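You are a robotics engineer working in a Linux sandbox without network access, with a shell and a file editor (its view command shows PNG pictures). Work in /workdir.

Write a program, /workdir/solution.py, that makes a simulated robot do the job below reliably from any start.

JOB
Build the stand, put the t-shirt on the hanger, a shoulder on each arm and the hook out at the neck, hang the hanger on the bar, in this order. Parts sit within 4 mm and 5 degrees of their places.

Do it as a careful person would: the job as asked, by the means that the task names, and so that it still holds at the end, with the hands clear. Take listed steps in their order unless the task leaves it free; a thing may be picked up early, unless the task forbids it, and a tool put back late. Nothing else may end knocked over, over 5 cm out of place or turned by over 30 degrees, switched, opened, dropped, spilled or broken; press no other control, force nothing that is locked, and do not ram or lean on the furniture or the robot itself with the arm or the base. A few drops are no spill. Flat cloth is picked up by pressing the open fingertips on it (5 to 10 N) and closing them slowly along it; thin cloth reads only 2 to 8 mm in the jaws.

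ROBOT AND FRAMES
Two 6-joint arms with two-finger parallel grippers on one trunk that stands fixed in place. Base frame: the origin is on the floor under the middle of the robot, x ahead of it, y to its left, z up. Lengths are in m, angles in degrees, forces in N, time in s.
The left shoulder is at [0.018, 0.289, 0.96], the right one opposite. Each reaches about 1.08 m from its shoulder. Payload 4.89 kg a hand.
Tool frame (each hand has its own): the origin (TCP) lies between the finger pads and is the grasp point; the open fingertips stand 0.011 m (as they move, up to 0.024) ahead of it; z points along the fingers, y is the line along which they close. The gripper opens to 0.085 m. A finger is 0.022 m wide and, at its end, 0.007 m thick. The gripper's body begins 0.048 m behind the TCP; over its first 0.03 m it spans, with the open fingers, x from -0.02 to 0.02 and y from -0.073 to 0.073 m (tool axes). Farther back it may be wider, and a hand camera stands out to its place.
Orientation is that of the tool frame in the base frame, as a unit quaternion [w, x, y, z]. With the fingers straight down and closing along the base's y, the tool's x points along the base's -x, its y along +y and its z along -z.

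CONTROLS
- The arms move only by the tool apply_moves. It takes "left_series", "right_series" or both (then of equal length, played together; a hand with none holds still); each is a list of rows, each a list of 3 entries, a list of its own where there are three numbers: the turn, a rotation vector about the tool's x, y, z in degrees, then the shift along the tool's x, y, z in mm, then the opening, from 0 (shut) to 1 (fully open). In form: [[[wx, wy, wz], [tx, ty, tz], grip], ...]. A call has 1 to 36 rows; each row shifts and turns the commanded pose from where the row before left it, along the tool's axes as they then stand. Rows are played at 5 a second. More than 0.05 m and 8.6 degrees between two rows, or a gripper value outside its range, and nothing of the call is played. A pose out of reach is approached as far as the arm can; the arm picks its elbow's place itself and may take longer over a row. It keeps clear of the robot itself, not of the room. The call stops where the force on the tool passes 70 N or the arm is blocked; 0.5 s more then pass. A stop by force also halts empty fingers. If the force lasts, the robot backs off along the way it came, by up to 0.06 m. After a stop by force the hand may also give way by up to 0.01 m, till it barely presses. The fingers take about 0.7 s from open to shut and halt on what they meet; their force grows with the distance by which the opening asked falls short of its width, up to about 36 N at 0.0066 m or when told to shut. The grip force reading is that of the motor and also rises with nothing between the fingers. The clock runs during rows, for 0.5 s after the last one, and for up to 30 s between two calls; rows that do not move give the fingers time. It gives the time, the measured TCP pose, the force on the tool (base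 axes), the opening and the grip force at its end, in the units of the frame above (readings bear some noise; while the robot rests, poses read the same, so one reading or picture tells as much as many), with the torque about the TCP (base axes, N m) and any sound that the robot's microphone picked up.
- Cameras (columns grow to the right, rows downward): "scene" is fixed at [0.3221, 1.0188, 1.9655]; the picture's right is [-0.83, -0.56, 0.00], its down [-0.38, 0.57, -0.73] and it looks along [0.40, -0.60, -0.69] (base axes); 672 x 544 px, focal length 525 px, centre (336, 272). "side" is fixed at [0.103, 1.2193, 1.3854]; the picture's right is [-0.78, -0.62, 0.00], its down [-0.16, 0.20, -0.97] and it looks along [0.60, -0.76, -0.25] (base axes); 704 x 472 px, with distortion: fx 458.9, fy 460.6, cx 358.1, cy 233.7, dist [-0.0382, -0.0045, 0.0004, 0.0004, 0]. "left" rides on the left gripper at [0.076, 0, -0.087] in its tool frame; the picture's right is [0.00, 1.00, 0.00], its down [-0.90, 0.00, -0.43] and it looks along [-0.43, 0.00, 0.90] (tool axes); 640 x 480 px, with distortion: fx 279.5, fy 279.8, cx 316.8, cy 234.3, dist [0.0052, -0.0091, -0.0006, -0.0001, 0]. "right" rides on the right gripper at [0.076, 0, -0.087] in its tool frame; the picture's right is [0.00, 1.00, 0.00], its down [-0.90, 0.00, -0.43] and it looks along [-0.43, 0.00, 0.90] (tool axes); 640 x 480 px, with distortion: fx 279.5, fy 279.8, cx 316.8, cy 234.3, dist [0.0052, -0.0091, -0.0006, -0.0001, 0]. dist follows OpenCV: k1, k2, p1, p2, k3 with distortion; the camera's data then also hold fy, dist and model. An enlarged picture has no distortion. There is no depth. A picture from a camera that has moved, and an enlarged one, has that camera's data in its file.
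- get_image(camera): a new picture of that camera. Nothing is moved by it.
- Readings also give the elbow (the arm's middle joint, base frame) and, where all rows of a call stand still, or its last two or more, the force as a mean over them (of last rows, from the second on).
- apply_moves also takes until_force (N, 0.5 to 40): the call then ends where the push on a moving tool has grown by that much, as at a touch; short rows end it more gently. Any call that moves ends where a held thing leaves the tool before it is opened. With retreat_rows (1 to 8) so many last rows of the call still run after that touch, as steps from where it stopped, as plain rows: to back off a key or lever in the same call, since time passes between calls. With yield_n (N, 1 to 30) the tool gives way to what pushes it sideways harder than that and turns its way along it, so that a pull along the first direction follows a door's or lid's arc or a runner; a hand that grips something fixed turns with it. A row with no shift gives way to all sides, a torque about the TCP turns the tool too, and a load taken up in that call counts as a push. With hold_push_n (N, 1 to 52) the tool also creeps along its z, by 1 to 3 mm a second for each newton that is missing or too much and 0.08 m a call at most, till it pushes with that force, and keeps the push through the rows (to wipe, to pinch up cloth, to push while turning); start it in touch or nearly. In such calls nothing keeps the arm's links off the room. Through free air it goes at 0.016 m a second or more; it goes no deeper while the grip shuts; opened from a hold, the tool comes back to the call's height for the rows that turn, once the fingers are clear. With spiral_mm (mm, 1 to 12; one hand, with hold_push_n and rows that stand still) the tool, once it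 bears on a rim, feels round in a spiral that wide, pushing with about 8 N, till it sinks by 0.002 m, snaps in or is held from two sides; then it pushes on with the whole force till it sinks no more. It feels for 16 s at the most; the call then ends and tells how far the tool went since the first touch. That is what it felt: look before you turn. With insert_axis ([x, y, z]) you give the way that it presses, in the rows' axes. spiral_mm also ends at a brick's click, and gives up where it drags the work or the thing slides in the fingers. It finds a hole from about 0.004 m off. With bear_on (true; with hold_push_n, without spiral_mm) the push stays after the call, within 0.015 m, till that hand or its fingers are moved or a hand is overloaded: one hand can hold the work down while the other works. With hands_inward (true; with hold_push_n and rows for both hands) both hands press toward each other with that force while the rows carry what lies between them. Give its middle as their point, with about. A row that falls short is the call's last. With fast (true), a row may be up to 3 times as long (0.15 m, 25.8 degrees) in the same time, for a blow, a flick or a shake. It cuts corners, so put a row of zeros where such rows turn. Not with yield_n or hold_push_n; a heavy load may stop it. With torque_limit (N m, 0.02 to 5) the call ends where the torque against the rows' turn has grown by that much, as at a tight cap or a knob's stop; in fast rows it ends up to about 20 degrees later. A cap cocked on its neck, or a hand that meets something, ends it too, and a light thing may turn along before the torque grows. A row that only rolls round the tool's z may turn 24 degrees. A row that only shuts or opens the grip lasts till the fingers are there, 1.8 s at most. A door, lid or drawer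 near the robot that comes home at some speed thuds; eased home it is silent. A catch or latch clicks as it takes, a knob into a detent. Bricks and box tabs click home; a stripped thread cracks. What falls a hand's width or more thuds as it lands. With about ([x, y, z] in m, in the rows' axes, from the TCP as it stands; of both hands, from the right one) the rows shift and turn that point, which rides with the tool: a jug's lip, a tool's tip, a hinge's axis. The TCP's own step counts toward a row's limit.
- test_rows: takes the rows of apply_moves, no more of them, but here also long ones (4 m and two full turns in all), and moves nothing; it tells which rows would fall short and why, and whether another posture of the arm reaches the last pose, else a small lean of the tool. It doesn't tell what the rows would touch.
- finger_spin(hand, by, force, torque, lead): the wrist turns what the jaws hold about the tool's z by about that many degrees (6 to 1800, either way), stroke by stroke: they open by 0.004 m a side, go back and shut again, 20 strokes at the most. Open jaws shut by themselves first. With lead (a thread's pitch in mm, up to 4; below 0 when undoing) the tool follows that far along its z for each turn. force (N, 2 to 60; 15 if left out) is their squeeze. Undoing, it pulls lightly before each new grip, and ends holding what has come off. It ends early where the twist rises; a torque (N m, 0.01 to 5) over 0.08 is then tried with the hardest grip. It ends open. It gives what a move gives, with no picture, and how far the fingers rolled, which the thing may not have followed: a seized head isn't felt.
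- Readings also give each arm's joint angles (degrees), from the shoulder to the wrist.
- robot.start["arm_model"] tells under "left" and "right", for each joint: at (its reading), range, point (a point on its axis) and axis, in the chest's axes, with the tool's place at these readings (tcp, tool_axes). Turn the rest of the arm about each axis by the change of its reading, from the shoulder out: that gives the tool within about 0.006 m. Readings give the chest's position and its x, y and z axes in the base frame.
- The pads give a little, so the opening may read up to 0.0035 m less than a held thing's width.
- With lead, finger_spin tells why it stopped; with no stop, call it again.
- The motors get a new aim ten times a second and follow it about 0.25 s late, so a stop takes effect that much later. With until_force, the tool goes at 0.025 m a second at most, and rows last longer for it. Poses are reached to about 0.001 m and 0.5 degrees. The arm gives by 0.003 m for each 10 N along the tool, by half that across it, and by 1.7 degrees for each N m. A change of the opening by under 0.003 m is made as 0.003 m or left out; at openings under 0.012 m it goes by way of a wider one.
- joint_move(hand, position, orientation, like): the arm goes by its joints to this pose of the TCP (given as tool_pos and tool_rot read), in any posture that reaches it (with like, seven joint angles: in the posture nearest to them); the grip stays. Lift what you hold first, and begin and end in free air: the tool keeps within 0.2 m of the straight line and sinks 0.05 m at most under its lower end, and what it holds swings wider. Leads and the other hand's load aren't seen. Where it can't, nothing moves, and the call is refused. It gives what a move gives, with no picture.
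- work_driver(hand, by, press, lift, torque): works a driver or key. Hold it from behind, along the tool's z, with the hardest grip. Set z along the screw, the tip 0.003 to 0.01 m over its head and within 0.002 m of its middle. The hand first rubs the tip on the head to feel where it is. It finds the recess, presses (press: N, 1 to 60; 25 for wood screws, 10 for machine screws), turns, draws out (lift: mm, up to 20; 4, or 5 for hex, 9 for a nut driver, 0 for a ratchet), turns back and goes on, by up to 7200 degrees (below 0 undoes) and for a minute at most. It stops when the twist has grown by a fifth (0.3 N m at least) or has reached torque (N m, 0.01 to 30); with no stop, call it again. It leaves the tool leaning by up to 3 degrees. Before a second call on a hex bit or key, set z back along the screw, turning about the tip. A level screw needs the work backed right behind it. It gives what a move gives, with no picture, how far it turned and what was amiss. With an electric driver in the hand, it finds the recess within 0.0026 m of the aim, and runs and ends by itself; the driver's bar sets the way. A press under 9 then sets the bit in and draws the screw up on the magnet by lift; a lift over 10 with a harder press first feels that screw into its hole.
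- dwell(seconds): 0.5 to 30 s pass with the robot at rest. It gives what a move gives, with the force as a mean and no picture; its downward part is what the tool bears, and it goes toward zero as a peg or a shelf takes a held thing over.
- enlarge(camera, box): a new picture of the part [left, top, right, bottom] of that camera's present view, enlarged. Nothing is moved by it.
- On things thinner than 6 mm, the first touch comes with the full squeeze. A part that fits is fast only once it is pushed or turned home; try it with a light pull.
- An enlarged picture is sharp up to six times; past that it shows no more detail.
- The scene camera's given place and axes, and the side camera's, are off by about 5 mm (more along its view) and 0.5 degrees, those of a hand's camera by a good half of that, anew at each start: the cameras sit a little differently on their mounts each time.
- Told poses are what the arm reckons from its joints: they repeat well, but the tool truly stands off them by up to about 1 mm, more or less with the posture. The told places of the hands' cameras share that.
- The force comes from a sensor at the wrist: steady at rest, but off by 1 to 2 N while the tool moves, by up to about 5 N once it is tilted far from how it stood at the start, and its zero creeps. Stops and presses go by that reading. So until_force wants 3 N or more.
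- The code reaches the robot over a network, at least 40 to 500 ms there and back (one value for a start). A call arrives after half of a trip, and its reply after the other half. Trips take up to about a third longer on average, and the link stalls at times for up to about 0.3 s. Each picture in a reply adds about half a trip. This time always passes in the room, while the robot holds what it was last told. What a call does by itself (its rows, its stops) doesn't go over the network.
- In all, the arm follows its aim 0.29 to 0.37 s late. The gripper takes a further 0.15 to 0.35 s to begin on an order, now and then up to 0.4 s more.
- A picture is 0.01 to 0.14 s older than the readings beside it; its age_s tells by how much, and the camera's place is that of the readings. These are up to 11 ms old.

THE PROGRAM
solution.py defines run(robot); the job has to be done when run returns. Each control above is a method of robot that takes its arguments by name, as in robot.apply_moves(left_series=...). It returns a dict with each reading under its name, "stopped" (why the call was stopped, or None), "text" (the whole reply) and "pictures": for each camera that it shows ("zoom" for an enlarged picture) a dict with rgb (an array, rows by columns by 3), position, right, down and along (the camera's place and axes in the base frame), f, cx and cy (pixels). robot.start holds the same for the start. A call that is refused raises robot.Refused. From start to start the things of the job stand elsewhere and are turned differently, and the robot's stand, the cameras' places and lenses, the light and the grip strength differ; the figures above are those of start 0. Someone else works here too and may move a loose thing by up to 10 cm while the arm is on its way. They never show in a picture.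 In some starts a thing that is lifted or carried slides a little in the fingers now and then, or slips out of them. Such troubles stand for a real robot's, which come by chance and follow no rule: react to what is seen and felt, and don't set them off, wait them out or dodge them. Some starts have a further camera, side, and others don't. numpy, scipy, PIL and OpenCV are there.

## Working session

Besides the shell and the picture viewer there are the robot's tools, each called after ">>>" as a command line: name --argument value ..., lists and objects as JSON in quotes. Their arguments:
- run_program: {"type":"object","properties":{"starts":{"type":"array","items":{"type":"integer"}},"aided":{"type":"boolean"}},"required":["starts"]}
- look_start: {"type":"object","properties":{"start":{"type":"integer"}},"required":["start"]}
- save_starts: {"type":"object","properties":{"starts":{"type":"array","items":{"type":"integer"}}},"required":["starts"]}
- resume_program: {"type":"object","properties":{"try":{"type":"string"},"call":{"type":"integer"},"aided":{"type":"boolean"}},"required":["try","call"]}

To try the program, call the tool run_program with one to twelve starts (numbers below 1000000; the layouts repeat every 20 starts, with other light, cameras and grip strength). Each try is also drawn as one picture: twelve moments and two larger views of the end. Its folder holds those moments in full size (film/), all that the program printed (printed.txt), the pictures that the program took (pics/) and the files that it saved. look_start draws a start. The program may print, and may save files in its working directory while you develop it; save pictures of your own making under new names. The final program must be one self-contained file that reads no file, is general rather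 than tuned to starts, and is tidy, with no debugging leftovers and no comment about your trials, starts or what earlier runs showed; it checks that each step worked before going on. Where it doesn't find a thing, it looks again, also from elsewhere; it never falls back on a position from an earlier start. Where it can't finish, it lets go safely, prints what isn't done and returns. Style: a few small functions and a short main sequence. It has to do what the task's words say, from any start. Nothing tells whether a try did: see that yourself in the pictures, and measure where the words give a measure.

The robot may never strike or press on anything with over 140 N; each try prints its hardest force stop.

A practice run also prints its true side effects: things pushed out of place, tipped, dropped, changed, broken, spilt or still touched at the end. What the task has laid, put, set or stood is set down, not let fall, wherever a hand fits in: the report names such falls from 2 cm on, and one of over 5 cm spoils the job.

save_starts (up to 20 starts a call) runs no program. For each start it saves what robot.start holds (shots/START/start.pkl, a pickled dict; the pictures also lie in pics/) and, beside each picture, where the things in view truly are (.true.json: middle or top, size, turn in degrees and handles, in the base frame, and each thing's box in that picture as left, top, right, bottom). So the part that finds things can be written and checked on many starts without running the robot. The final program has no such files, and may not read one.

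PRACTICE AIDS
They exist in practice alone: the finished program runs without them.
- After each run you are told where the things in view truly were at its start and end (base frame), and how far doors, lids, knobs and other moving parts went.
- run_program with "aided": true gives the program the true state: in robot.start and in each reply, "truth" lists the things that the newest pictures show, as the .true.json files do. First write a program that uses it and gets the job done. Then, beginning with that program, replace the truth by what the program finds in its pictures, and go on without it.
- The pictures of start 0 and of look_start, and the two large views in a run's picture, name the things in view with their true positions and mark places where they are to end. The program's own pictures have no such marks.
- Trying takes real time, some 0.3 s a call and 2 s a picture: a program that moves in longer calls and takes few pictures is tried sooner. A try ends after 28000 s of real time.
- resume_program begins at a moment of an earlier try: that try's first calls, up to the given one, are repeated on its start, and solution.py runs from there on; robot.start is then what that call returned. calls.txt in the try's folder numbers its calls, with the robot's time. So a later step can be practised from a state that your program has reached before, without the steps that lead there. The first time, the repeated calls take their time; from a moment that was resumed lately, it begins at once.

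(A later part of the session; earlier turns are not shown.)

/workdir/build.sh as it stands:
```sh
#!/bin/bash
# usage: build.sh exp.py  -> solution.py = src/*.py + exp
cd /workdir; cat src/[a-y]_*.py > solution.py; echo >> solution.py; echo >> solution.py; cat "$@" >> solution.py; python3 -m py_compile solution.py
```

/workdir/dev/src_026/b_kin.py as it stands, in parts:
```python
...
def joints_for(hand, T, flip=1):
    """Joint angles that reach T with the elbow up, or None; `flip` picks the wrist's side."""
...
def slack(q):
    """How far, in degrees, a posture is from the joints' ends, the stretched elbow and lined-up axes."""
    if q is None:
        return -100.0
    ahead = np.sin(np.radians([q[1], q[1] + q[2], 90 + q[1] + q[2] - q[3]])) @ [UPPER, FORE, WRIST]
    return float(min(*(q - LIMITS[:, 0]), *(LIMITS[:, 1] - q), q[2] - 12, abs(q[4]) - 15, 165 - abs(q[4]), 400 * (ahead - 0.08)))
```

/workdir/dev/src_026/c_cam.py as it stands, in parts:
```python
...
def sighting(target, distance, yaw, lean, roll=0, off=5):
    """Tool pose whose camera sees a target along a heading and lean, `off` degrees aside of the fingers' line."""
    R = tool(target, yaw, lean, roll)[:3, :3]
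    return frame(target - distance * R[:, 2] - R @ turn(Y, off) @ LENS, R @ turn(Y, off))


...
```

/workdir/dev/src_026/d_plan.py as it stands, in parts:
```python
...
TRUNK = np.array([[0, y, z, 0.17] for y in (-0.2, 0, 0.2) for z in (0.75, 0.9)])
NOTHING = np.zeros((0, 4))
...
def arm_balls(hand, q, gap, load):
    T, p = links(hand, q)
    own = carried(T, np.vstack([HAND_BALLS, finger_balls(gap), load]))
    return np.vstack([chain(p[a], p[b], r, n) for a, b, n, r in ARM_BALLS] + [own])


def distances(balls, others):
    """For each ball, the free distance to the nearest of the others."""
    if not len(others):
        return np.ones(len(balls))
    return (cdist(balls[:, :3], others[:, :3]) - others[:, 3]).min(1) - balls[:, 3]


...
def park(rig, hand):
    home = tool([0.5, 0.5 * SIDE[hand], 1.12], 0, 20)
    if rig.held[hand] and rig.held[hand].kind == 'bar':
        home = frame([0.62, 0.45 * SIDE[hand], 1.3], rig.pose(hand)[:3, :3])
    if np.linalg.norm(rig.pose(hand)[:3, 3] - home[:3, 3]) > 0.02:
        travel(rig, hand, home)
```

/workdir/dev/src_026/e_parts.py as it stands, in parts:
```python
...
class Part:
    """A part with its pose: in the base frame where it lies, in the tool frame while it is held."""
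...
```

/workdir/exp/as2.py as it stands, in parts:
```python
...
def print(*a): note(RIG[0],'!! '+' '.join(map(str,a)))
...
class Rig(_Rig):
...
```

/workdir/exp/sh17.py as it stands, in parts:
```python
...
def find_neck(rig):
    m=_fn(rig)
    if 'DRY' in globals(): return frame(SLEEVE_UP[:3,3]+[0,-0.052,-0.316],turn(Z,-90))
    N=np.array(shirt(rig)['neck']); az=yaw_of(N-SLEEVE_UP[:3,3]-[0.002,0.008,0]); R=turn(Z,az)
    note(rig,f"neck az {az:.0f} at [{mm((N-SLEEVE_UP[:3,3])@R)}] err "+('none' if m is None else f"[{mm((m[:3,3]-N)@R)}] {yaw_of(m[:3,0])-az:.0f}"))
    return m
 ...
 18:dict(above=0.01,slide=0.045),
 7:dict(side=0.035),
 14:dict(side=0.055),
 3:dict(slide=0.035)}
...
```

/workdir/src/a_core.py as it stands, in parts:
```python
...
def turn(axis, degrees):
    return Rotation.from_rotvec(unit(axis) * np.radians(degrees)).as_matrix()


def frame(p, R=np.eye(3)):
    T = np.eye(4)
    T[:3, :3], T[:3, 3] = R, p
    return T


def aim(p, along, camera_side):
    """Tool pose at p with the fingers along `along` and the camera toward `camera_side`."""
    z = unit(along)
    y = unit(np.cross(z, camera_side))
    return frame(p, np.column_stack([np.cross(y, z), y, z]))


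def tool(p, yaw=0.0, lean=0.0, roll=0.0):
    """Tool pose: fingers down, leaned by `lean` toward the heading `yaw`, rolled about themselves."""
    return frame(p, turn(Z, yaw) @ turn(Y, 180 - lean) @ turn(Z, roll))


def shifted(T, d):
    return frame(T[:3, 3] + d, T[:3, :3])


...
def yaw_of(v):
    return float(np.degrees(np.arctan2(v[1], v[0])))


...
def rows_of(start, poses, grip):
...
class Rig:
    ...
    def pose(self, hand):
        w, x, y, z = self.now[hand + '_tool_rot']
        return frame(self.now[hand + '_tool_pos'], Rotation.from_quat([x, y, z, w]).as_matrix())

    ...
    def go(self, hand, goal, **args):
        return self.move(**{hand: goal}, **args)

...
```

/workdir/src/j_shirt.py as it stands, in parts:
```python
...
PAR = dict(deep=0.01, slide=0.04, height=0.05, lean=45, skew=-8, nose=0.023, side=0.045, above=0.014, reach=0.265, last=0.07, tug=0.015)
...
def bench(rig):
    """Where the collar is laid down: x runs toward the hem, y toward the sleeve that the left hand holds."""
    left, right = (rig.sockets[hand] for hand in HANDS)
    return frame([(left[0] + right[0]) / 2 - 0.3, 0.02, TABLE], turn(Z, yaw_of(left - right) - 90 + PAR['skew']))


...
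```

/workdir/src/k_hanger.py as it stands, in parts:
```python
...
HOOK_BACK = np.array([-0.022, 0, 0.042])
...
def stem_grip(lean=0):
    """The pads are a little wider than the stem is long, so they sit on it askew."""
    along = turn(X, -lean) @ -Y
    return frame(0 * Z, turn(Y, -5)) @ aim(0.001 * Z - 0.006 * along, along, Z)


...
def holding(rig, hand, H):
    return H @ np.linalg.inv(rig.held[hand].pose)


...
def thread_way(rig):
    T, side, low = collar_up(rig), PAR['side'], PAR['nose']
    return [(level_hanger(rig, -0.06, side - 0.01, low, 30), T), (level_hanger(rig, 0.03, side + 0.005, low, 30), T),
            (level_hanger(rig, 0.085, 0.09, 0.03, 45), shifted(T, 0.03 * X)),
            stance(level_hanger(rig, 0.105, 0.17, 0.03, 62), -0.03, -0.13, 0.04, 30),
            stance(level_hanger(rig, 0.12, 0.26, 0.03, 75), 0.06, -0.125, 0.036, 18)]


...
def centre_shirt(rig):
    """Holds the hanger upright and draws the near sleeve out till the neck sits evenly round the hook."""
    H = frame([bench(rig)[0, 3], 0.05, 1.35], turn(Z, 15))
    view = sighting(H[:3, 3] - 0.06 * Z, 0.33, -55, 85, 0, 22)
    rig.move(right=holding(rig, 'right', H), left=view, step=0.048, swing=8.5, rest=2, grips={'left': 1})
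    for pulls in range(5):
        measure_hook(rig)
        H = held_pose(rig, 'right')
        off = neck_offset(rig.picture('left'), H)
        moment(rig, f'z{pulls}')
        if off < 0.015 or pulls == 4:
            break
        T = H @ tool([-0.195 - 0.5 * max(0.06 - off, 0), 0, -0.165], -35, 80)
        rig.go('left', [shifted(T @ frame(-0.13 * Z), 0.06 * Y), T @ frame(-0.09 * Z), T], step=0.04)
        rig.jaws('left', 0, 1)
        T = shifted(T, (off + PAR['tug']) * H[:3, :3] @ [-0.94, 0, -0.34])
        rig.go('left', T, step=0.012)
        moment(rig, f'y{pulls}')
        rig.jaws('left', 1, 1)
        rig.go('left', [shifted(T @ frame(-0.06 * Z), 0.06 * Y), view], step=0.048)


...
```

```bash
cd /workdir && cat dev/lib.py | head -40; cat src/b_kin.py | head -70; sed -n 1,80p src/c_cam.py
```

```text
import glob
for f in sorted(glob.glob('/workdir/src/[a-y]_*.py')): exec(compile(open(f).read(),f,'exec'))
import json, pickle, os, sys, time
np.set_printoptions(precision=4,suppress=True,linewidth=180)
def loadpic(path):
    p=json.load(open(path[:-4]+'.json')); p={k:(np.array(v) if isinstance(v,list) else v) for k,v in p.items()}
    p['rgb']=cv2.imread(path)[...,::-1].copy(); return p
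def wr(name,im,gamma=1):
    im=np.asarray(im)
    if im.dtype==bool: im=im*255
    if gamma!=1: im=255*(im/255.)**gamma
    im=np.clip(im,0,255).astype(np.uint8)
    cv2.imwrite(name,im[...,::-1] if im.ndim==3 else im)
def ortho(pic,centre,size,z,px=0.0005,yaw=0):
    """top view: image up = +x (rotated by yaw), image left = +y"""
    nx,ny=int(size[0]/px),int(size[1]/px)
    i,j=np.mgrid[:nx,:ny]
    P=np.array([centre[0],centre[1],z])+((nx/2-i)*px)[...,None]*heading(yaw)+((ny/2-j)*px)[...,None]*heading(yaw+90)
    uv=project(pic,P).astype(np.float32)
    return cv2.remap(pic['rgb'],uv[...,0],uv[...,1],cv2.INTER_CUBIC)
def loadrun(path,hand=None):
    p=json.load(open(path[:-4]+'.json')); tr=p.pop('truth'); p={k:(np.array(v) if isinstance(v,list) else v) for k,v in p.items()}
    p['rgb']=cv2.imread(path)[...,::-1].copy(); p['truth']=tr
    k=int(np.argmin([np.linalg.norm(placed(T,LENS)-p['position']) for T in p['tools']])); p['tool']=p['tools'][k]; p['hand']=HANDS[k]
    p['clear']=clear_of(p,carried(p['tool'],np.vstack([HAND_BALLS[[2,5,6,7]],finger_balls(p.get('gaps',[0.085]*2)[k])]))); return p
def tr(p,name): return [t for t in p['truth'] if t['name']==name]
NAMES={'joiner':'tube joiner','hook':'side hook','head':'post head','knob':'end knob','tube':'steel tube','bar':'top bar'}
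def alltruth(pics):
    return list({(t['name'],tuple(t['centre'])):t for p in pics for t in p['truth']}.values())
def overlay(p,T,solids,col=(0,255,0),im=None):
    im=(255*(p['rgb']/255.)**0.7).astype(np.uint8).copy() if im is None else im
    for u in project(p,outline(p['position'],T,solids)[0]): cv2.circle(im,tuple(np.round(u).astype(int)),1,col,-1)
    return im
def sheet(ims,cols,w,name='/tmp/m1.png'):
    ims=[cv2.resize(i,(w,w*3//4),interpolation=cv2.INTER_AREA) for i in ims]; ims+=[ims[0]*0]*(-len(ims)%cols)
    wr(name,np.vstack([np.hstack(ims[k:k+cols]) for k in range(0,len(ims),cols)]))
def loadraw(path,gap=0.085):
    """a picture from a run's pics/ folder"""
    p=loadpic(path); y=p['right']; z=unit(0.903*p['along']-0.43*p['down']); R=np.column_stack([np.cross(y,z),y,z]); p['tool']=frame(p['position']-R@LENS,R)
    p['clear']=clear_of(p,carried(p['tool'],np.vstack([HAND_BALLS[[2,5,6,7]],finger_balls(gap)]))); return p


# ---------------------------------------------------------------- the arms

SHOULDER = np.array([0.06, 0.42, 0.96])
UPPER, FORE, OFFSET, WRIST, HAND_LENGTH = 0.425, 0.392, 0.134, 0.1, 0.242
TOOL_AT_ZERO = np.array([[-1.0, 0, 0], [0, 0, -1], [0, -1, 0]])
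LIMITS = np.array([[-170, 170], [-95, 112], [2, 164], [-66, 273], [-170, 170], [-175, 175]], float)
MIRROR = np.diag([1.0, -1, 1, 1])


def rot(k, degrees):
    c, s = np.cos(np.radians(degrees)), np.sin(np.radians(degrees))
    i, j = (k + 1) % 3, (k + 2) % 3
    R = np.eye(3)
    R[i, i], R[i, j], R[j, i], R[j, j] = c, -s, s, c
    return R


def links(hand, q):
    """Tool pose and the corner points of the arm for six joint angles."""
    R1 = rot(2, -q[0])
    R2 = R1 @ rot(1, q[1])
    R3 = R2 @ rot(1, q[2])
    R4 = R3 @ rot(1, -q[3])
    R = R4 @ rot(0, q[4]) @ rot(1, q[5]) @ TOOL_AT_ZERO
    out = R1[:, 1]
    elbow = SHOULDER + UPPER * R2[:, 2]
    fore = elbow + FORE * R3[:, 2]
    knee = fore - OFFSET * out
    wrist = knee + WRIST * R4[:, 0]
    T = frame(wrist + HAND_LENGTH * R[:, 2], R)
    points = np.array([SHOULDER - 0.138 * out, elbow - 0.138 * out, elbow - 0.007 * out, fore - 0.007 * out, knee, wrist])
    return (T, points) if hand == 'left' else (MIRROR @ T @ MIRROR, points * [1, -1, 1])


def joints_for(hand, T, flip=1):
    """Joint angles that reach T with the elbow up, or None; `flip` picks the wrist's side."""
    T = T if hand == 'left' else MIRROR @ T @ MIRROR
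    w = T[:3, 3] - HAND_LENGTH * T[:3, 2] - SHOULDER
    radius = np.hypot(w[0], w[1])
    if radius < OFFSET + 0.01:
        return None
    swing = np.degrees(np.arctan2(w[1], w[0]) + np.arcsin(OFFSET / radius))
    R1 = rot(2, -swing)
    w, R = R1 @ w, R1 @ T[:3, :3] @ TOOL_AT_ZERO.T
    q5 = flip * np.degrees(np.arccos(np.clip(R[1, 1], -1, 1)))
    pitch = np.arctan2(flip * R[0, 1], flip * R[2, 1])
    q6 = np.degrees(np.arctan2(flip * R[1, 0], -flip * R[1, 2]))
    x, z = w[0] - WRIST * np.cos(pitch), w[2] + WRIST * np.sin(pitch)
    c = (x * x + z * z - UPPER ** 2 - FORE ** 2) / (2 * UPPER * FORE)
    if abs(c) > 1:
        return None
    q3 = np.arccos(c)
    q2 = np.arctan2(x, z) - np.arctan2(FORE * np.sin(q3), UPPER + FORE * np.cos(q3))
    q4 = wrap(np.degrees(q2 + q3 - pitch) - 103.5) + 103.5
    return np.array([-swing, np.degrees(q2), np.degrees(q3), q4, q5, q6])


def slack(q):
    """How far, in degrees, a posture is from the joints' ends, the stretched elbow and lined-up axes."""
    if q is None:
        return -100.0
    ahead = np.sin(np.radians([q[1], q[1] + q[2], 90 + q[1] + q[2] - q[3]])) @ [UPPER, FORE, WRIST]
    return float(min(*(q - LIMITS[:, 0]), *(LIMITS[:, 1] - q), q[2] - 12, abs(q[4]) - 15, 165 - abs(q[4]), 400 * (ahead - 0.08)))


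# ---------------------------------------------------------------- cameras

LENS = np.array([0.076, 0.0, -0.087])


def axes_of(pic):
    return np.array([pic['right'], pic['down'], pic['along']], float)


def lens_of(pic):
    K = np.array([[pic['f'], 0, pic['cx']], [0, pic.get('fy', pic['f']), pic['cy']], [0, 0, 1.0]])
    return K, np.array(pic.get('dist', np.zeros(5)), float)


def project(pic, points):
    """Pixel coordinates (pixel centres at whole numbers) of points in the base frame."""
    c = (np.asarray(points, float) - pic['position']) @ axes_of(pic).T
    K, (k1, k2, p1, p2, k3) = lens_of(pic)
    depth = np.maximum(c[..., 2], 1e-4)
    x, y = c[..., 0] / depth, c[..., 1] / depth
    r2 = np.minimum(x * x + y * y, 3.0)
    gain = 1 + r2 * (k1 + r2 * (k2 + r2 * k3))
    u = x * gain + 2 * p1 * x * y + p2 * (r2 + 2 * x * x)
    v = y * gain + p1 * (r2 + 2 * y * y) + 2 * p2 * x * y
    return np.stack([K[0, 0] * u + K[0, 2], K[1, 1] * v + K[1, 2]], -1) - 0.5


def rays(pic, pixels):
    pixels = np.asarray(pixels, float)
    flat = cv2.undistortPoints(pixels.reshape(-1, 1, 2) + 0.5, *lens_of(pic)).reshape(-1, 2)
    d = np.column_stack([flat, np.ones(len(flat))]) @ axes_of(pic)
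    return (d / np.linalg.norm(d, axis=1, keepdims=True)).reshape(pixels.shape[:-1] + (3,))


def on_level(pic, pixels, z):
    d = rays(pic, pixels)
    return pic['position'] + d * ((z - pic['position'][2]) / d[..., 2:])


def camera_at(rig, hand, T):
    R = T[:3, :3]
    return dict(rig.robot.start['pictures'][hand], position=T[:3, 3] + R @ LENS, right=R @ Y,
                down=R @ [-0.903, 0, -0.43], along=R @ [-0.43, 0, 0.903])


def in_view(pic, point):
    """Whether a hand camera shows a point, and not behind the gripper's body."""
    u, v = project(pic, point)
    return bool(25 < u < 615 and 25 < v < 350)


def zoom_on(rig, camera, point, size):
    """Enlarged picture of a field `size` metres wide round a point."""
    pic = camera_at(rig, camera, rig.pose(camera)) if camera in HANDS else rig.robot.start['pictures'][camera]
    full = np.array(pic['rgb'].shape[1::-1])
    half = full / 2 * np.clip(size * pic['f'] / np.linalg.norm(point - pic['position']) / full[0], 1 / 6, 1)
    middle = np.clip(project(pic, point), half, full - half)
    return rig.picture(camera, np.round(np.r_[middle - half, middle + half]))


def sighting(target, distance, yaw, lean, roll=0, off=5):
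    """Tool pose whose camera sees a target along a heading and lean, `off` degrees aside of the fingers' line."""
    R = tool(target, yaw, lean, roll)[:3, :3]
    return frame(target - distance * R[:, 2] - R @ turn(Y, off) @ LENS, R @ turn(Y, off))


def clear_of(pic, balls):
    """1 where none of the balls covers the picture."""
    mask = np.ones(pic['rgb'].shape[:2], np.float32)
    for ball in balls:
        towards = ball[:3] - pic['position']
        if towards @ pic['along'] > ball[3]:
            rim = project(pic, ball[:3] + (ball[3] + 0.003) * spokes(towards, 12))
            cv2.fillConvexPoly(mask, np.clip(rim, -9999, 9999).astype(np.int32), 0)
    return mask
```

```bash
cd /workdir && cat > /tmp/s1.py <<'EOF'
exec(open('/workdir/dev/lib.py').read())
along = turn(Y, 20) @ X
G=aim(HOOK_BACK - 0.011 * along, along, -Z)
def ev(H,gy,gl,vy):
    qr=joints_for('right',H@G); s=[slack(qr)/15]
    if s[0]<0: return -9,s
    rb=arm_balls('right',qr,0.005,NOTHING)
    s.append(distances(rb[12:],TRUNK).min()/0.04)
    T=H@tool([-0.21,0,-0.165],gy,gl); T2=shifted(T,0.09*H[:3,:3]@[-0.94,0,-0.34]); side=H[:3,1]
    view=sighting(H[:3,3]-0.06*Z,0.33,yaw_of(H[:3,0])+vy,85,0,22)
    for P in [view,shifted(T@frame(-0.11*Z),0.06*side),T@frame(-0.09*Z),T,T2,shifted(T2@frame(-0.05*Z),0.05*side)]:
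        q=joints_for('left',P)
        if q is None: return -9,s
        b=arm_balls('left',q,0.085,NOTHING)
        s.append(min(slack(q)/15,distances(b[12:],TRUNK).min()/0.04,distances(b,rb).min()/0.03))
    return min(s),s
res=[]
for x,y,z,yaw,gy,gl in product((0.55,),(-0.3,-0.2,-0.1,0),(1.35,1.4),(-30,-20,-10,0,10),(-35,-45),(80,70)):
    m,s=ev(frame([x,y,z],turn(Z,yaw)),gy,gl,-60); res.append((m,x,y,z,yaw,gy,gl,np.round(s,1)))
res.sort(key=lambda r:-r[0])
for r in res[:25]: print(*r)
EOF
python3 /tmp/s1.py
```

```text
1.7566074328383352 0.55 -0.2 1.4 -10 -45 70 [2.7 8.3 1.8 2.4 2.5 1.9 1.8 2. ]
1.6710892102211101 0.55 -0.1 1.4 0 -45 70 [2.9 8.3 1.7 2.2 2.4 1.8 1.7 1.7]
1.636359539178899 0.55 -0.3 1.4 -20 -35 70 [2.8 8.2 1.6 3.  2.1 1.7 1.8 2.4]
1.636359539178899 0.55 -0.3 1.4 -20 -45 70 [2.8 8.2 1.6 2.9 2.5 1.9 2.2 2.6]
1.5989507005026442 0.55 -0.3 1.4 -10 -45 70 [3.9 8.  2.4 3.2 2.1 1.6 1.7 2. ]
1.5251921853966395 0.55 -0.2 1.4 -10 -35 70 [2.7 8.3 1.8 2.6 2.1 1.7 1.5 1.9]
1.5008532329330064 0.55 -0.1 1.4 0 -35 70 [2.9 8.3 1.7 2.4 2.  1.6 1.5 1.8]
1.4998472876841258 0.55 0 1.4 10 -35 70 [3.1 8.3 1.5 2.3 2.  1.6 1.6 1.8]
1.4998472876841258 0.55 0 1.4 10 -45 70 [3.1 8.3 1.5 2.1 2.3 1.8 1.6 1.6]
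1.4344446858061943 0.55 -0.2 1.4 10 -45 70 [4.3 8.  3.6 2.8 1.8 1.4 1.6 1.7]
1.4322229437962126 0.55 -0.2 1.4 0 -45 70 [3.8 8.2 2.7 2.9 2.1 1.6 1.4 1.9]
1.4124300282292903 0.55 -0.3 1.4 0 -45 70 [3.8 7.8 3.5 3.2 1.8 1.4 1.8 1.7]
1.4059641119685298 0.55 -0.3 1.4 -10 -35 70 [3.9 8.  2.4 3.3 1.7 1.4 1.6 1.8]
1.380943511398341 0.55 -0.2 1.4 0 -35 70 [3.8 8.2 2.7 3.  1.7 1.4 1.4 1.8]
1.3681405452815303 0.55 -0.1 1.4 10 -35 70 [3.9 8.3 2.9 2.1 1.7 1.4 1.4 1.7]
1.360715132777834 0.55 -0.1 1.4 10 -45 70 [3.9 8.3 2.9 2.7 2.1 1.6 1.4 2. ]
1.2617885132500095 0.55 -0.2 1.4 10 -35 70 [4.3 8.  3.6 1.9 1.5 1.3 1.8 1.6]
1.2538603353505868 0.55 -0.3 1.4 -20 -45 80 [2.8 8.2 1.6 2.4 2.9 2.4 1.3 1.6]
1.2435148227996884 0.55 -0.3 1.4 0 -35 70 [3.8 7.8 3.5 2.7 1.4 1.2 1.3 1.8]
1.1406672022349582 0.55 -0.2 1.35 -20 -45 70 [1.8 7.8 1.1 1.9 2.2 2.3 1.2 1.3]
1.1406672022349582 0.55 -0.2 1.4 -20 -35 70 [1.8 8.4 1.1 2.3 2.6 2.  2.  1.9]
1.1406672022349582 0.55 -0.2 1.4 -20 -45 80 [1.8 8.4 1.1 1.6 2.2 2.8 1.4 1.3]
1.1406672022349582 0.55 -0.2 1.4 -20 -45 70 [1.8 8.4 1.1 2.  2.6 2.3 2.2 1.8]
1.1037529294696753 0.55 -0.3 1.35 -20 -45 70 [2.8 7.7 1.6 2.5 2.5 1.9 1.1 1.6]
1.0966776730384784 0.55 -0.3 1.35 -30 -35 70 [1.8 7.9 1.1 2.4 2.6 2.1 1.6 1.7]
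```

```bash
cd /workdir && python3 - <<'EOF'
import re
s=open('src/k_hanger.py').read()
s=s.replace("""    H = frame([bench(rig)[0, 3], 0.05, 1.35], turn(Z, 15))
    view = sighting(H[:3, 3] - 0.06 * Z, 0.33, -55, 85, 0, 22)""","""    H = frame([bench(rig)[0, 3], -0.17, 1.4], turn(Z, -5))
    view = sighting(H[:3, 3] - 0.06 * Z, 0.33, -65, 82, 0, 22)""")
s=s.replace("0, -0.165], -35, 80)","0, -0.165], -38, 70)")
open('src/k_hanger.py','w').write(s)
EOF
cat > exp/t1.py <<'EOF'
def run(robot):
    rig=Rig(robot); rig.sockets={'left':np.array([.846,.009,.782]),'right':np.array([.846,-.391,.782])}
    rig.held['left']=Part('hanger', np.linalg.inv(stem_grip()))
    T=holding(rig,'left',thread_way(rig)[0][0]); rig.held['left']=None
    print(T[:3,3])
    park(rig,'right'); rig.go('left',shifted(T,[0.12,0,0.1]))
    for dx in (0.03,0,-0.03,-0.06):
        r=robot.test_rows(left_series=rows_of(rig.pose('left'),[shifted(T,[dx,0,0])],1)); print(dx,r['text'][:300])
EOF
./build.sh exp/dev.py exp/as2.py exp/sh17.py && timeout 550 python3 dev/fake.py 1 3 14 6 2>&1 | cut -c1-1100; ./build.sh exp/dev.py exp/t1.py
```

```text
1 ok 225.7 calls 99 cpu 1 <d 115> haL-0/102r CLOSE -0.008 left 2 33; CLOSE -0.022 left 2 0; <e 161> CLOSE -0.007 left 2 0; <i 167> CLOSE 0.008 right 2 19; <l 172> CLOSE 0.002 left 1 5; <p 174> CLOSE 0.002 right 1 0; CLOSE 0.011 right 2 3; <q 181> haR46/70 <z0 195> <y0 201> <z1 204> <y1 211> <z2 214> <s 220> CLOSE -0.009 right 0 12; <t 223> CLOSE -0.009 right 0 0; CLOSE 0.012 right 0 0; 
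3 ok 213.6 calls 94 cpu 1 <d 104> haL-0/102r CLOSE 0.01 left 2 31; CLOSE -0.002 left 2 0; <e 149> CLOSE 0.011 left 2 0; <i 155> <l 160> CLOSE 0.002 left 1 5; <p 162> CLOSE 0.002 right 1 0; CLOSE 0.012 right 1 0; <q 169> haR46/70 <z0 182> <y0 189> <z1 192> <y1 199> <z2 202> <s 208> CLOSE -0.009 right 0 12; <t 211> CLOSE -0.009 right 0 0; CLOSE 0.012 right 0 0; 
14 ok 230.9 calls 105 cpu 1 <d 120> haL-0/100r <e 166> <i 172> <l 176> CLOSE 0.002 left 1 5; <p 178> CLOSE 0.002 right 1 0; CLOSE 0.012 right 1 0; <q 186> haR46/70 <z0 199> <y0 206> <z1 209> <y1 216> <z2 219> <s 225> CLOSE -0.01 right 0 12; <t 228> CLOSE -0.01 right 0 0; CLOSE 0.007 right 0 0; 
6 ok 212.2 calls 94 cpu 1 <d 104> haL-1/106r <e 148> <i 154> <l 159> CLOSE 0.002 left 1 5; <p 161> CLOSE 0.002 right 1 0; CLOSE 0.012 right 1 0; <q 168> haR46/70 <z0 181> <y0 187> <z1 191> <y1 197> <z2 201> <s 206> CLOSE -0.009 right 0 12; <t 209> CLOSE -0.009 right 0 0; CLOSE 0.012 right 0 0; 
```

>>> run_program --starts '[1]' --aided true

```text
start 1: the program ran to its end; ended at 9 s after 6 calls; force stops 0; side effects: none; picture: runs/027_start1/film.png
truly, at the start (base frame, m): rail base middle [0.846, -0.191, 0.751], turned -90.0 degrees; steel tube middle [0.82, -0.505, 0.746], turned -100.0 degrees; steel tube middle [0.805, -0.588, 0.746], turned -100.0 degrees; tube joiner middle [0.551, -0.188, 0.758], turned -159.0 degrees; side hook middle [0.736, 0.078, 0.731], turned 166.0 degrees; post head middle [0.603, -0.012, 0.756], turned -25.0 degrees; steel tube middle [0.812, -0.547, 0.746], turned -100.0 degrees; steel tube middle [0.797, -0.629, 0.746], turned -100.0 degrees; tube joiner middle [0.631, -0.283, 0.758], turned 46.0 degrees; side hook middle [0.606, -0.069, 0.731],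 turned -164.0 degrees; post head middle [0.571, -0.258, 0.756], turned 177.0 degrees; top bar middle [0.79, -0.671, 0.746], turned -10.0 degrees; end knob middle [0.754, 0.193, 0.732], turned -142.0 degrees; end knob middle [0.625, -0.143, 0.732], turned 176.0 degrees; t-shirt middle [0.629, 0.29, 0.755], its own corners (two of the hem, then the upper outer ends) [[0.596, 0.273, 0.734], [0.562, 0.302, 0.721], [0.607, 0.245, 0.721], [0.542, 0.357, 0.721]], the middle of its top edge [0.671, 0.305, 0.722], 15% lying open; hanger middle [0.984, 0.307, 0.742], turned -97.0 degrees
truly, at the end (base frame, m): rail base middle [0.846, -0.191, 0.751], turned -90.0 degrees; steel tube middle [0.82, -0.505, 0.746], turned -100.0 degrees; steel tube middle [0.805, -0.588, 0.746], turned -100.0 degrees; tube joiner middle [0.551, -0.188, 0.758], turned -159.0 degrees; side hook middle [0.736, 0.078, 0.731], turned 166.0 degrees; post head middle [0.603, -0.012, 0.756], turned -25.0 degrees; steel tube middle [0.812, -0.547, 0.746], turned -100.0 degrees; steel tube middle [0.797, -0.629, 0.746], turned -100.0 degrees; tube joiner middle [0.631, -0.283, 0.758], turned 46.0 degrees; side hook middle [0.606, -0.069, 0.731], turned -164.0 degrees; post head middle [0.571, -0.258, 0.756], turned 177.0 degrees; top bar middle [0.79, -0.671, 0.746], turned -10.0 degrees; end knob middle [0.754, 0.193, 0.732], turned -142.0 degrees; end knob middle [0.625, -0.143, 0.732], turned 176.0 degrees; t-shirt middle [0.629, 0.29, 0.755], its own corners (two of the hem, then the upper outer ends) [[0.596, 0.273, 0.734], [0.562, 0.302, 0.721], [0.607, 0.245, 0.721], [0.542, 0.357, 0.721]], the middle of its top edge [0.671, 0.305, 0.722], 15% lying open; hanger middle [0.984, 0.307, 0.742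], turned -97.0 degrees
[0.2816 0.0915 0.749 ]
0.03 every row is in reach
0 every row is in reach
-0.03 every row is in reach
-0.06 left hand would fall short: row 1 (row 1: the arm would meet the robot's body; short by 0.021 m and 0.0 degrees; no clear posture reaches the last pose from here; it does with the tool turned by [-9.0, 29.0, 0.0] degrees about the base axes)
```

```bash
cd /workdir && cat exp/as0.py exp/as2.py && ./build.sh exp/as0.py && timeout 560 python3 dev/fake.py 0 4 6 8 9 15 17 19 2>&1 | cut -c1-200
```

```text
def run(robot):
    build_stand(Rig(robot))
NAMES={'joiner':'tube joiner','hook':'side hook','head':'post head','knob':'end knob','tube':'steel tube','bar':'top bar','hanger':'hanger'}
MID={'joiner':[0,0,.038],'hook':[.025,0,.0115],'head':[0,0,.036],'knob':[0,0,.016],'tube':[0,0,.1675],'bar':[0,0,.008],'hanger':[0,0,-.024]}
import pickle
COUNT=[0]; RIG=[]; FITS=[]
def mm(v,d=0): return ','.join(f'{x:.{d}f}' for x in np.ravel(v)*1000)
def nearest(rig,kind,T):
    c=placed(T,MID[kind]); ts=truth(rig,NAMES[kind])
    if not ts: return 'unseen'
    t=min(ts,key=lambda t:np.linalg.norm(c-t['centre'])); return f"[{mm(c-t['centre'])}] y{t['yaw']:.0f} t{t['tilt']}"
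_ef=edge_fit
def edge_fit(pic,T,solids,shifts,turns=(),trust=0.01):
    pics=[pic]; s,R=_ef(pic,T,solids,shifts,turns,trust); rig=RIG[0]; COUNT[0]+=1
    if 'DRY' not in globals(): pickle.dump(dict(pics=[{**{k:v for k,v in p.items() if k not in('rgb','clear')},'png':cv2.imencode('.jpg',p['rgb'],[1,96])[1]} for p in pics],T=T,solids=solids,shifts=shifts,turns=turns,R=R,score=s,truth=rig.now.get('truth'),
            tools=[rig.pose(h) for h in HANDS],held={h:p and (p.kind,p.pose) for h,p in rig.held.items()}),open(f'fit{COUNT[0]:03d}.pkl','wb'))
    FITS.append((f'#{COUNT[0]}:' if not FITS else '')+f'{s*100:.0f}')
    if len(solids)==4 and len(turns): note(rig,f"  hook yaw {yaw_of(R[:3,0]):.1f} want {yaw_of(T[:3,0]):.1f} {nearest(rig,'hook',R)}")
    return s,R
_note=note
def note(rig,m): _note(rig,m+' '+' '.join(FITS)); FITS.clear()
_cp=compare
def compare(rig,hand,post,joint,end,views=2):
    m,e=_cp(rig,hand,post,joint,end,views); note(rig,f'  mouth [{mm(m-on_post(rig,post,joint.mouth),1)}] end [{mm((e-end)[:3,3],1)}] {angle_between(e,end):.1f}deg'); return m,e
_in=inspect
def inspect(rig,hand,part):
    r=_in(rig,hand,part)
    if not any(np.linalg.norm(p.middle-part.middle)<0.025 for p in r):
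        note(rig,f'  not at its place: {part.kind} {nearest(rig,part.kind,part.pose)} found {len(r)}'); keep(rig,f"miss{rig.now['clock']:.0f}",zoom_on(rig,hand,part.middle,0.9 if part.kind in LONG else 0.18))
    return r
_pk=pick
def pick(rig,hand,part,P,G):
    m=f'pick {hand} {part.kind} {part.score:.2f} err {nearest(rig,part.kind,part.pose)}'
    try: _pk(rig,hand,part,P,G)
    finally: note(rig,m+f' gap {rig.gap(hand)}')
_fi=feel_in
def feel_in(place,depth=0.01,force=4):
    rig=RIG[0]; hs=[]; t0=rig.torque('left')
    def pl(o,**how):
        h=place(o,**how)
        if 'options' in how: hs.append(h)
        return h
    try: return _fi(pl,depth,force)
    finally: note(rig,f"  pecks {mm(hs,1)}"+(f" dT {rig.torque('left')-t0}" if depth==0.007 else ''))
_lg=let_go
def let_go(rig,hand,away=None):
    if rig.held[hand] and (away is None or rig.held[hand].kind=='knob'): FITS.append(f"home z {held_pose(rig,hand)[2,3]:.4f} F {rig.force(hand)}")
    _lg(rig,hand,away)
_mo=mount
def mount(rig,hand,joint):
    _mo(rig,hand,joint)
    if 'truth' in rig.now: rig.picture('scene')
    note(rig,f'== {hand} {joint.kind} '+nearest(rig,joint.kind,frame(on_post(rig,hand,joint.seat),turn(Z,90*SIDE[hand]))))
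_ca=calibrate
def calibrate(rig,hand): _ca(rig,hand); note(rig,f"cal {mm(rig.mounts[hand],1)}")
_tr=travel
def travel(rig,hand,goal,opening=None,rest=0):
    try: _tr(rig,hand,goal,opening,rest)
    except Failed:
        note(rig,f"travel {hand} to {goal[:3,3]} {joints_for(hand,goal)} at {rig.joints(hand)}: {rig.now.get('text','')[:300]!r}"); raise
def print(*a): note(RIG[0],'!! '+' '.join(map(str,a)))
_Rig=Rig
class Rig(_Rig):
    def __init__(s,robot): _Rig.__init__(s,robot); RIG[:]=[s]
    def call(s,name,**a):
        r=_Rig.call(s,name,**a)
        if r.get('stopped') and 'until_force' not in a or 'heard' in r.get('text',''): note(s,f"   stop {str(r.get('stopped'))[:110]} {[l for l in r['text'].splitlines() if 'heard' in l]}")
        return r
def assembly_test(rig):
    try: build_stand(rig)
    except Failed as e: print('GAVE UP',e)
    for h in HANDS: park(rig,h)
    rig.picture('scene'); note(rig,'end '+' '.join(f"{t['name'].split()[-1]}[{mm(t['centre'])}]y{t['yaw']:.0f}t{t['tilt']}" for t in rig.now.get('truth',[]) if t['centre'][2]>1.1 or t['name']=='rail base'))
def run(robot): assembly_test(Rig(robot))
0 ok 722.9 calls 277 cpu 4 tuL167/60 v61^25/18^10 tuR127/60 v-65^25/-15^10 joL60/40 v-9^39/63^25 joR60/40 v22^39/-56^25 tuR127/60 tuL187/60 v61^25/22^-12 tuR127/60 v-60^25/-16^-12 hoR27/20 hoL4/90 v20
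knR16/90 v22^-23/-60^25 the right knob did not click

4 ok 744.8 calls 294 cpu 4 tuR127/60 tuL187/60 v61^25/8^10 tuR127/60 v-65^25/-15^10 joL60/40 v-11^39/63^25 joR60/40 v18^39/-56^25 tuR127/60 tuL187/60 v61^25/22^-12 tuR127/60 v-60^25/-16^-12 hoL27/20 R
knR20/75 v18^-7/-60^25 the right knob did not click

6 ok 719.5 calls 283 cpu 4 tuR127/60 tuL187/60 v61^25/8^10 tuR127/60 v-65^25/-25^10 joL60/40 v-18^39/63^25 joR60/40 v10^39/-56^25 tuR127/60 tuL187/60 v61^25/22^-12 tuR127/60 v-60^25/-16^-12 hoR25/0 ho
knR16/90 v10^-23/-60^10 the right knob did not click

8 ok 730.2 calls 284 cpu 4 tuR127/60 tuL187/60 v61^25/8^10 tuR127/60 v-65^25/-25^10 joL60/40 v-17^39/63^25 joR60/40 v12^39/-56^25 tuR127/60 tuL187/60 v61^25/22^-12 tuR127/60 v-60^25/-16^-12 hoR27/20 h
knR16/90 v12^-23/-60^10 the right knob did not click

9 ok 725.4 calls 284 cpu 4 tuR127/60 tuL187/60 v61^25/8^10 tuR127/60 v-65^25/-25^10 joL60/40 v-18^39/63^25 joR60/40 v11^39/-56^25 tuR127/60 tuL187/60 v61^25/22^-12 tuR127/60 v-60^25/-16^-12 hoR27/20 h
knR16/90 v11^-23/-60^10 the right knob did not click

15 ok 718.7 calls 283 cpu 4 tuR127/60 tuL187/60 v61^25/8^10 tuR127/60 v-65^25/-25^10 joL60/40 v-16^39/63^25 joR60/40 v12^39/-56^25 tuR127/60 tuL187/60 v61^25/22^-12 tuR127/60 v-60^25/-16^-12 hoR27/20 
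knR16/90 v12^-23/-60^10 the right knob did not click

17 ok 734.7 calls 285 cpu 4 tuR127/60 tuL187/60 v61^25/8^10 tuR127/60 v-65^25/-15^10 joL60/40 v-16^39/63^25 joR60/40 v13^39/-56^25 tuR127/60 tuL187/60 v61^25/22^-12 tuR127/60 v-60^25/-16^-12 hoR27/20 
knR16/90 v13^-23/-60^10 the right knob did not click

19 ok 741.3 calls 283 cpu 6 tuR111/75 tuL167/60 v61^25/8^10 tuR146/75r v-65^25/-15^10 joL60/40 v-18^39/63^25 joR60/40 v10^39/-56^25 tuR126/75 tuL187/60 v61^25/22^-12 tuR126/75 v-60^25/-16^-12 hoR25/0 
knR20/75 v10^-7/-60^10 the right knob did not click
```

```bash
cd /workdir && python3 - <<'EOF'
s=open('exp/sh17.py').read()
s=s.replace("""    return m
_mh=""","""    return None if PAR.pop('relay',0) else m
_mh=""").replace("7:dict(side=0.035)","7:dict(side=0.035,relay=1)").replace("14:dict(side=0.055)","14:dict(side=0.055,relay=1)")
open('exp/sh17.py','w').write(s)
EOF
./build.sh exp/dev.py exp/as2.py exp/sh17.py && timeout 550 python3 dev/fake.py 7 10 11 16 5 12 13 18 2>&1 | cut -c1-130; cp -r src dev/src_028
```

```text
7 ok 229.2 calls 104 cpu 1 <d 121> haL-0/102r <e 165> <i 171> <l 176> CLOSE 0.002 left 1 5; <p 177> CLOSE 0.002 right 1 0; CLOSE 0
10 ok 224.4 calls 100 cpu 1 <d 115> haL-0/104r <e 160> <i 166> <l 170> CLOSE 0.002 left 1 5; <p 172> CLOSE 0.002 right 1 0; CLOSE 
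11 ok 228.6 calls 104 cpu 1 <d 120> haL1/90r <e 165> <i 171> <l 175> CLOSE 0.002 left 1 5; <p 177> CLOSE 0.002 right 1 0; CLOSE 0.
16 ok 232.2 calls 104 cpu 1 <d 125> haL0/98r <e 168> <i 174> <l 178> CLOSE 0.002 left 1 5; <p 180> CLOSE 0.002 right 1 0; CLOSE 0.
5 ok 221.7 calls 99 cpu 1 <d 114> haL0/96r <e 158> <i 164> <l 168> CLOSE 0.002 left 1 5; <p 170> CLOSE 0.002 right 1 0; CLOSE 0.01
12 ok 231.4 calls 104 cpu 1 <d 121> haL-1/108r <e 167> <i 173> <l 178> CLOSE 0.002 left 1 5; <p 180> CLOSE 0.002 right 1 0; CLOSE 
13 ok 228.6 calls 100 cpu 2 <d 113> haL-1/106r <e 165> <i 171> <l 175> CLOSE 0.002 left 1 5; <p 177> CLOSE 0.002 right 1 0; CLOSE 
18 ok 227.2 calls 100 cpu 1 <d 113> haL1/94r CLOSE 0.013 left 0 1; <e 164> <i 169> <l 174> CLOSE 0.002 left 1 5; <p 176> CLOSE 0.0
```

```bash
cd /workdir && sed -i "s/if 'DRY' in globals(): return frame(SLEEVE_UP/if 'DRY' in globals(): return None if PAR.pop('relay',0) else frame(SLEEVE_UP/" exp/sh17.py && ./build.sh exp/dev.py exp/as2.py exp/sh17.py && timeout 550 python3 dev/fake.py 7 14 2>&1 | cut -c1-200
```

```text
7 ok 236.7 calls 103 cpu 1 the neck is hidden; trying again
<d 138> haL-0/102r <e 182> <i 188> <l 193> CLOSE 0.002 left 1 5; <p 195> CLOSE 0.002 right 1 0; CLOSE 0.012 right 1 0; <q 202> haR46/70 <z0 216> <y0 222> <z1 226> <s 231> CLOSE -0.009 right 0 12; <t 2
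14 ok 237.4 calls 104 cpu 1 the neck is hidden; trying again
<d 138> haL-0/100r <e 183> <i 188> <l 193> CLOSE 0.002 left 1 5; <p 195> CLOSE 0.002 right 1 0; CLOSE 0.012 right 1 0; <q 203> haR46/70 <z0 216> <y0 222> <z1 226> <s 231> CLOSE -0.01 right 0 12; <t 23
```

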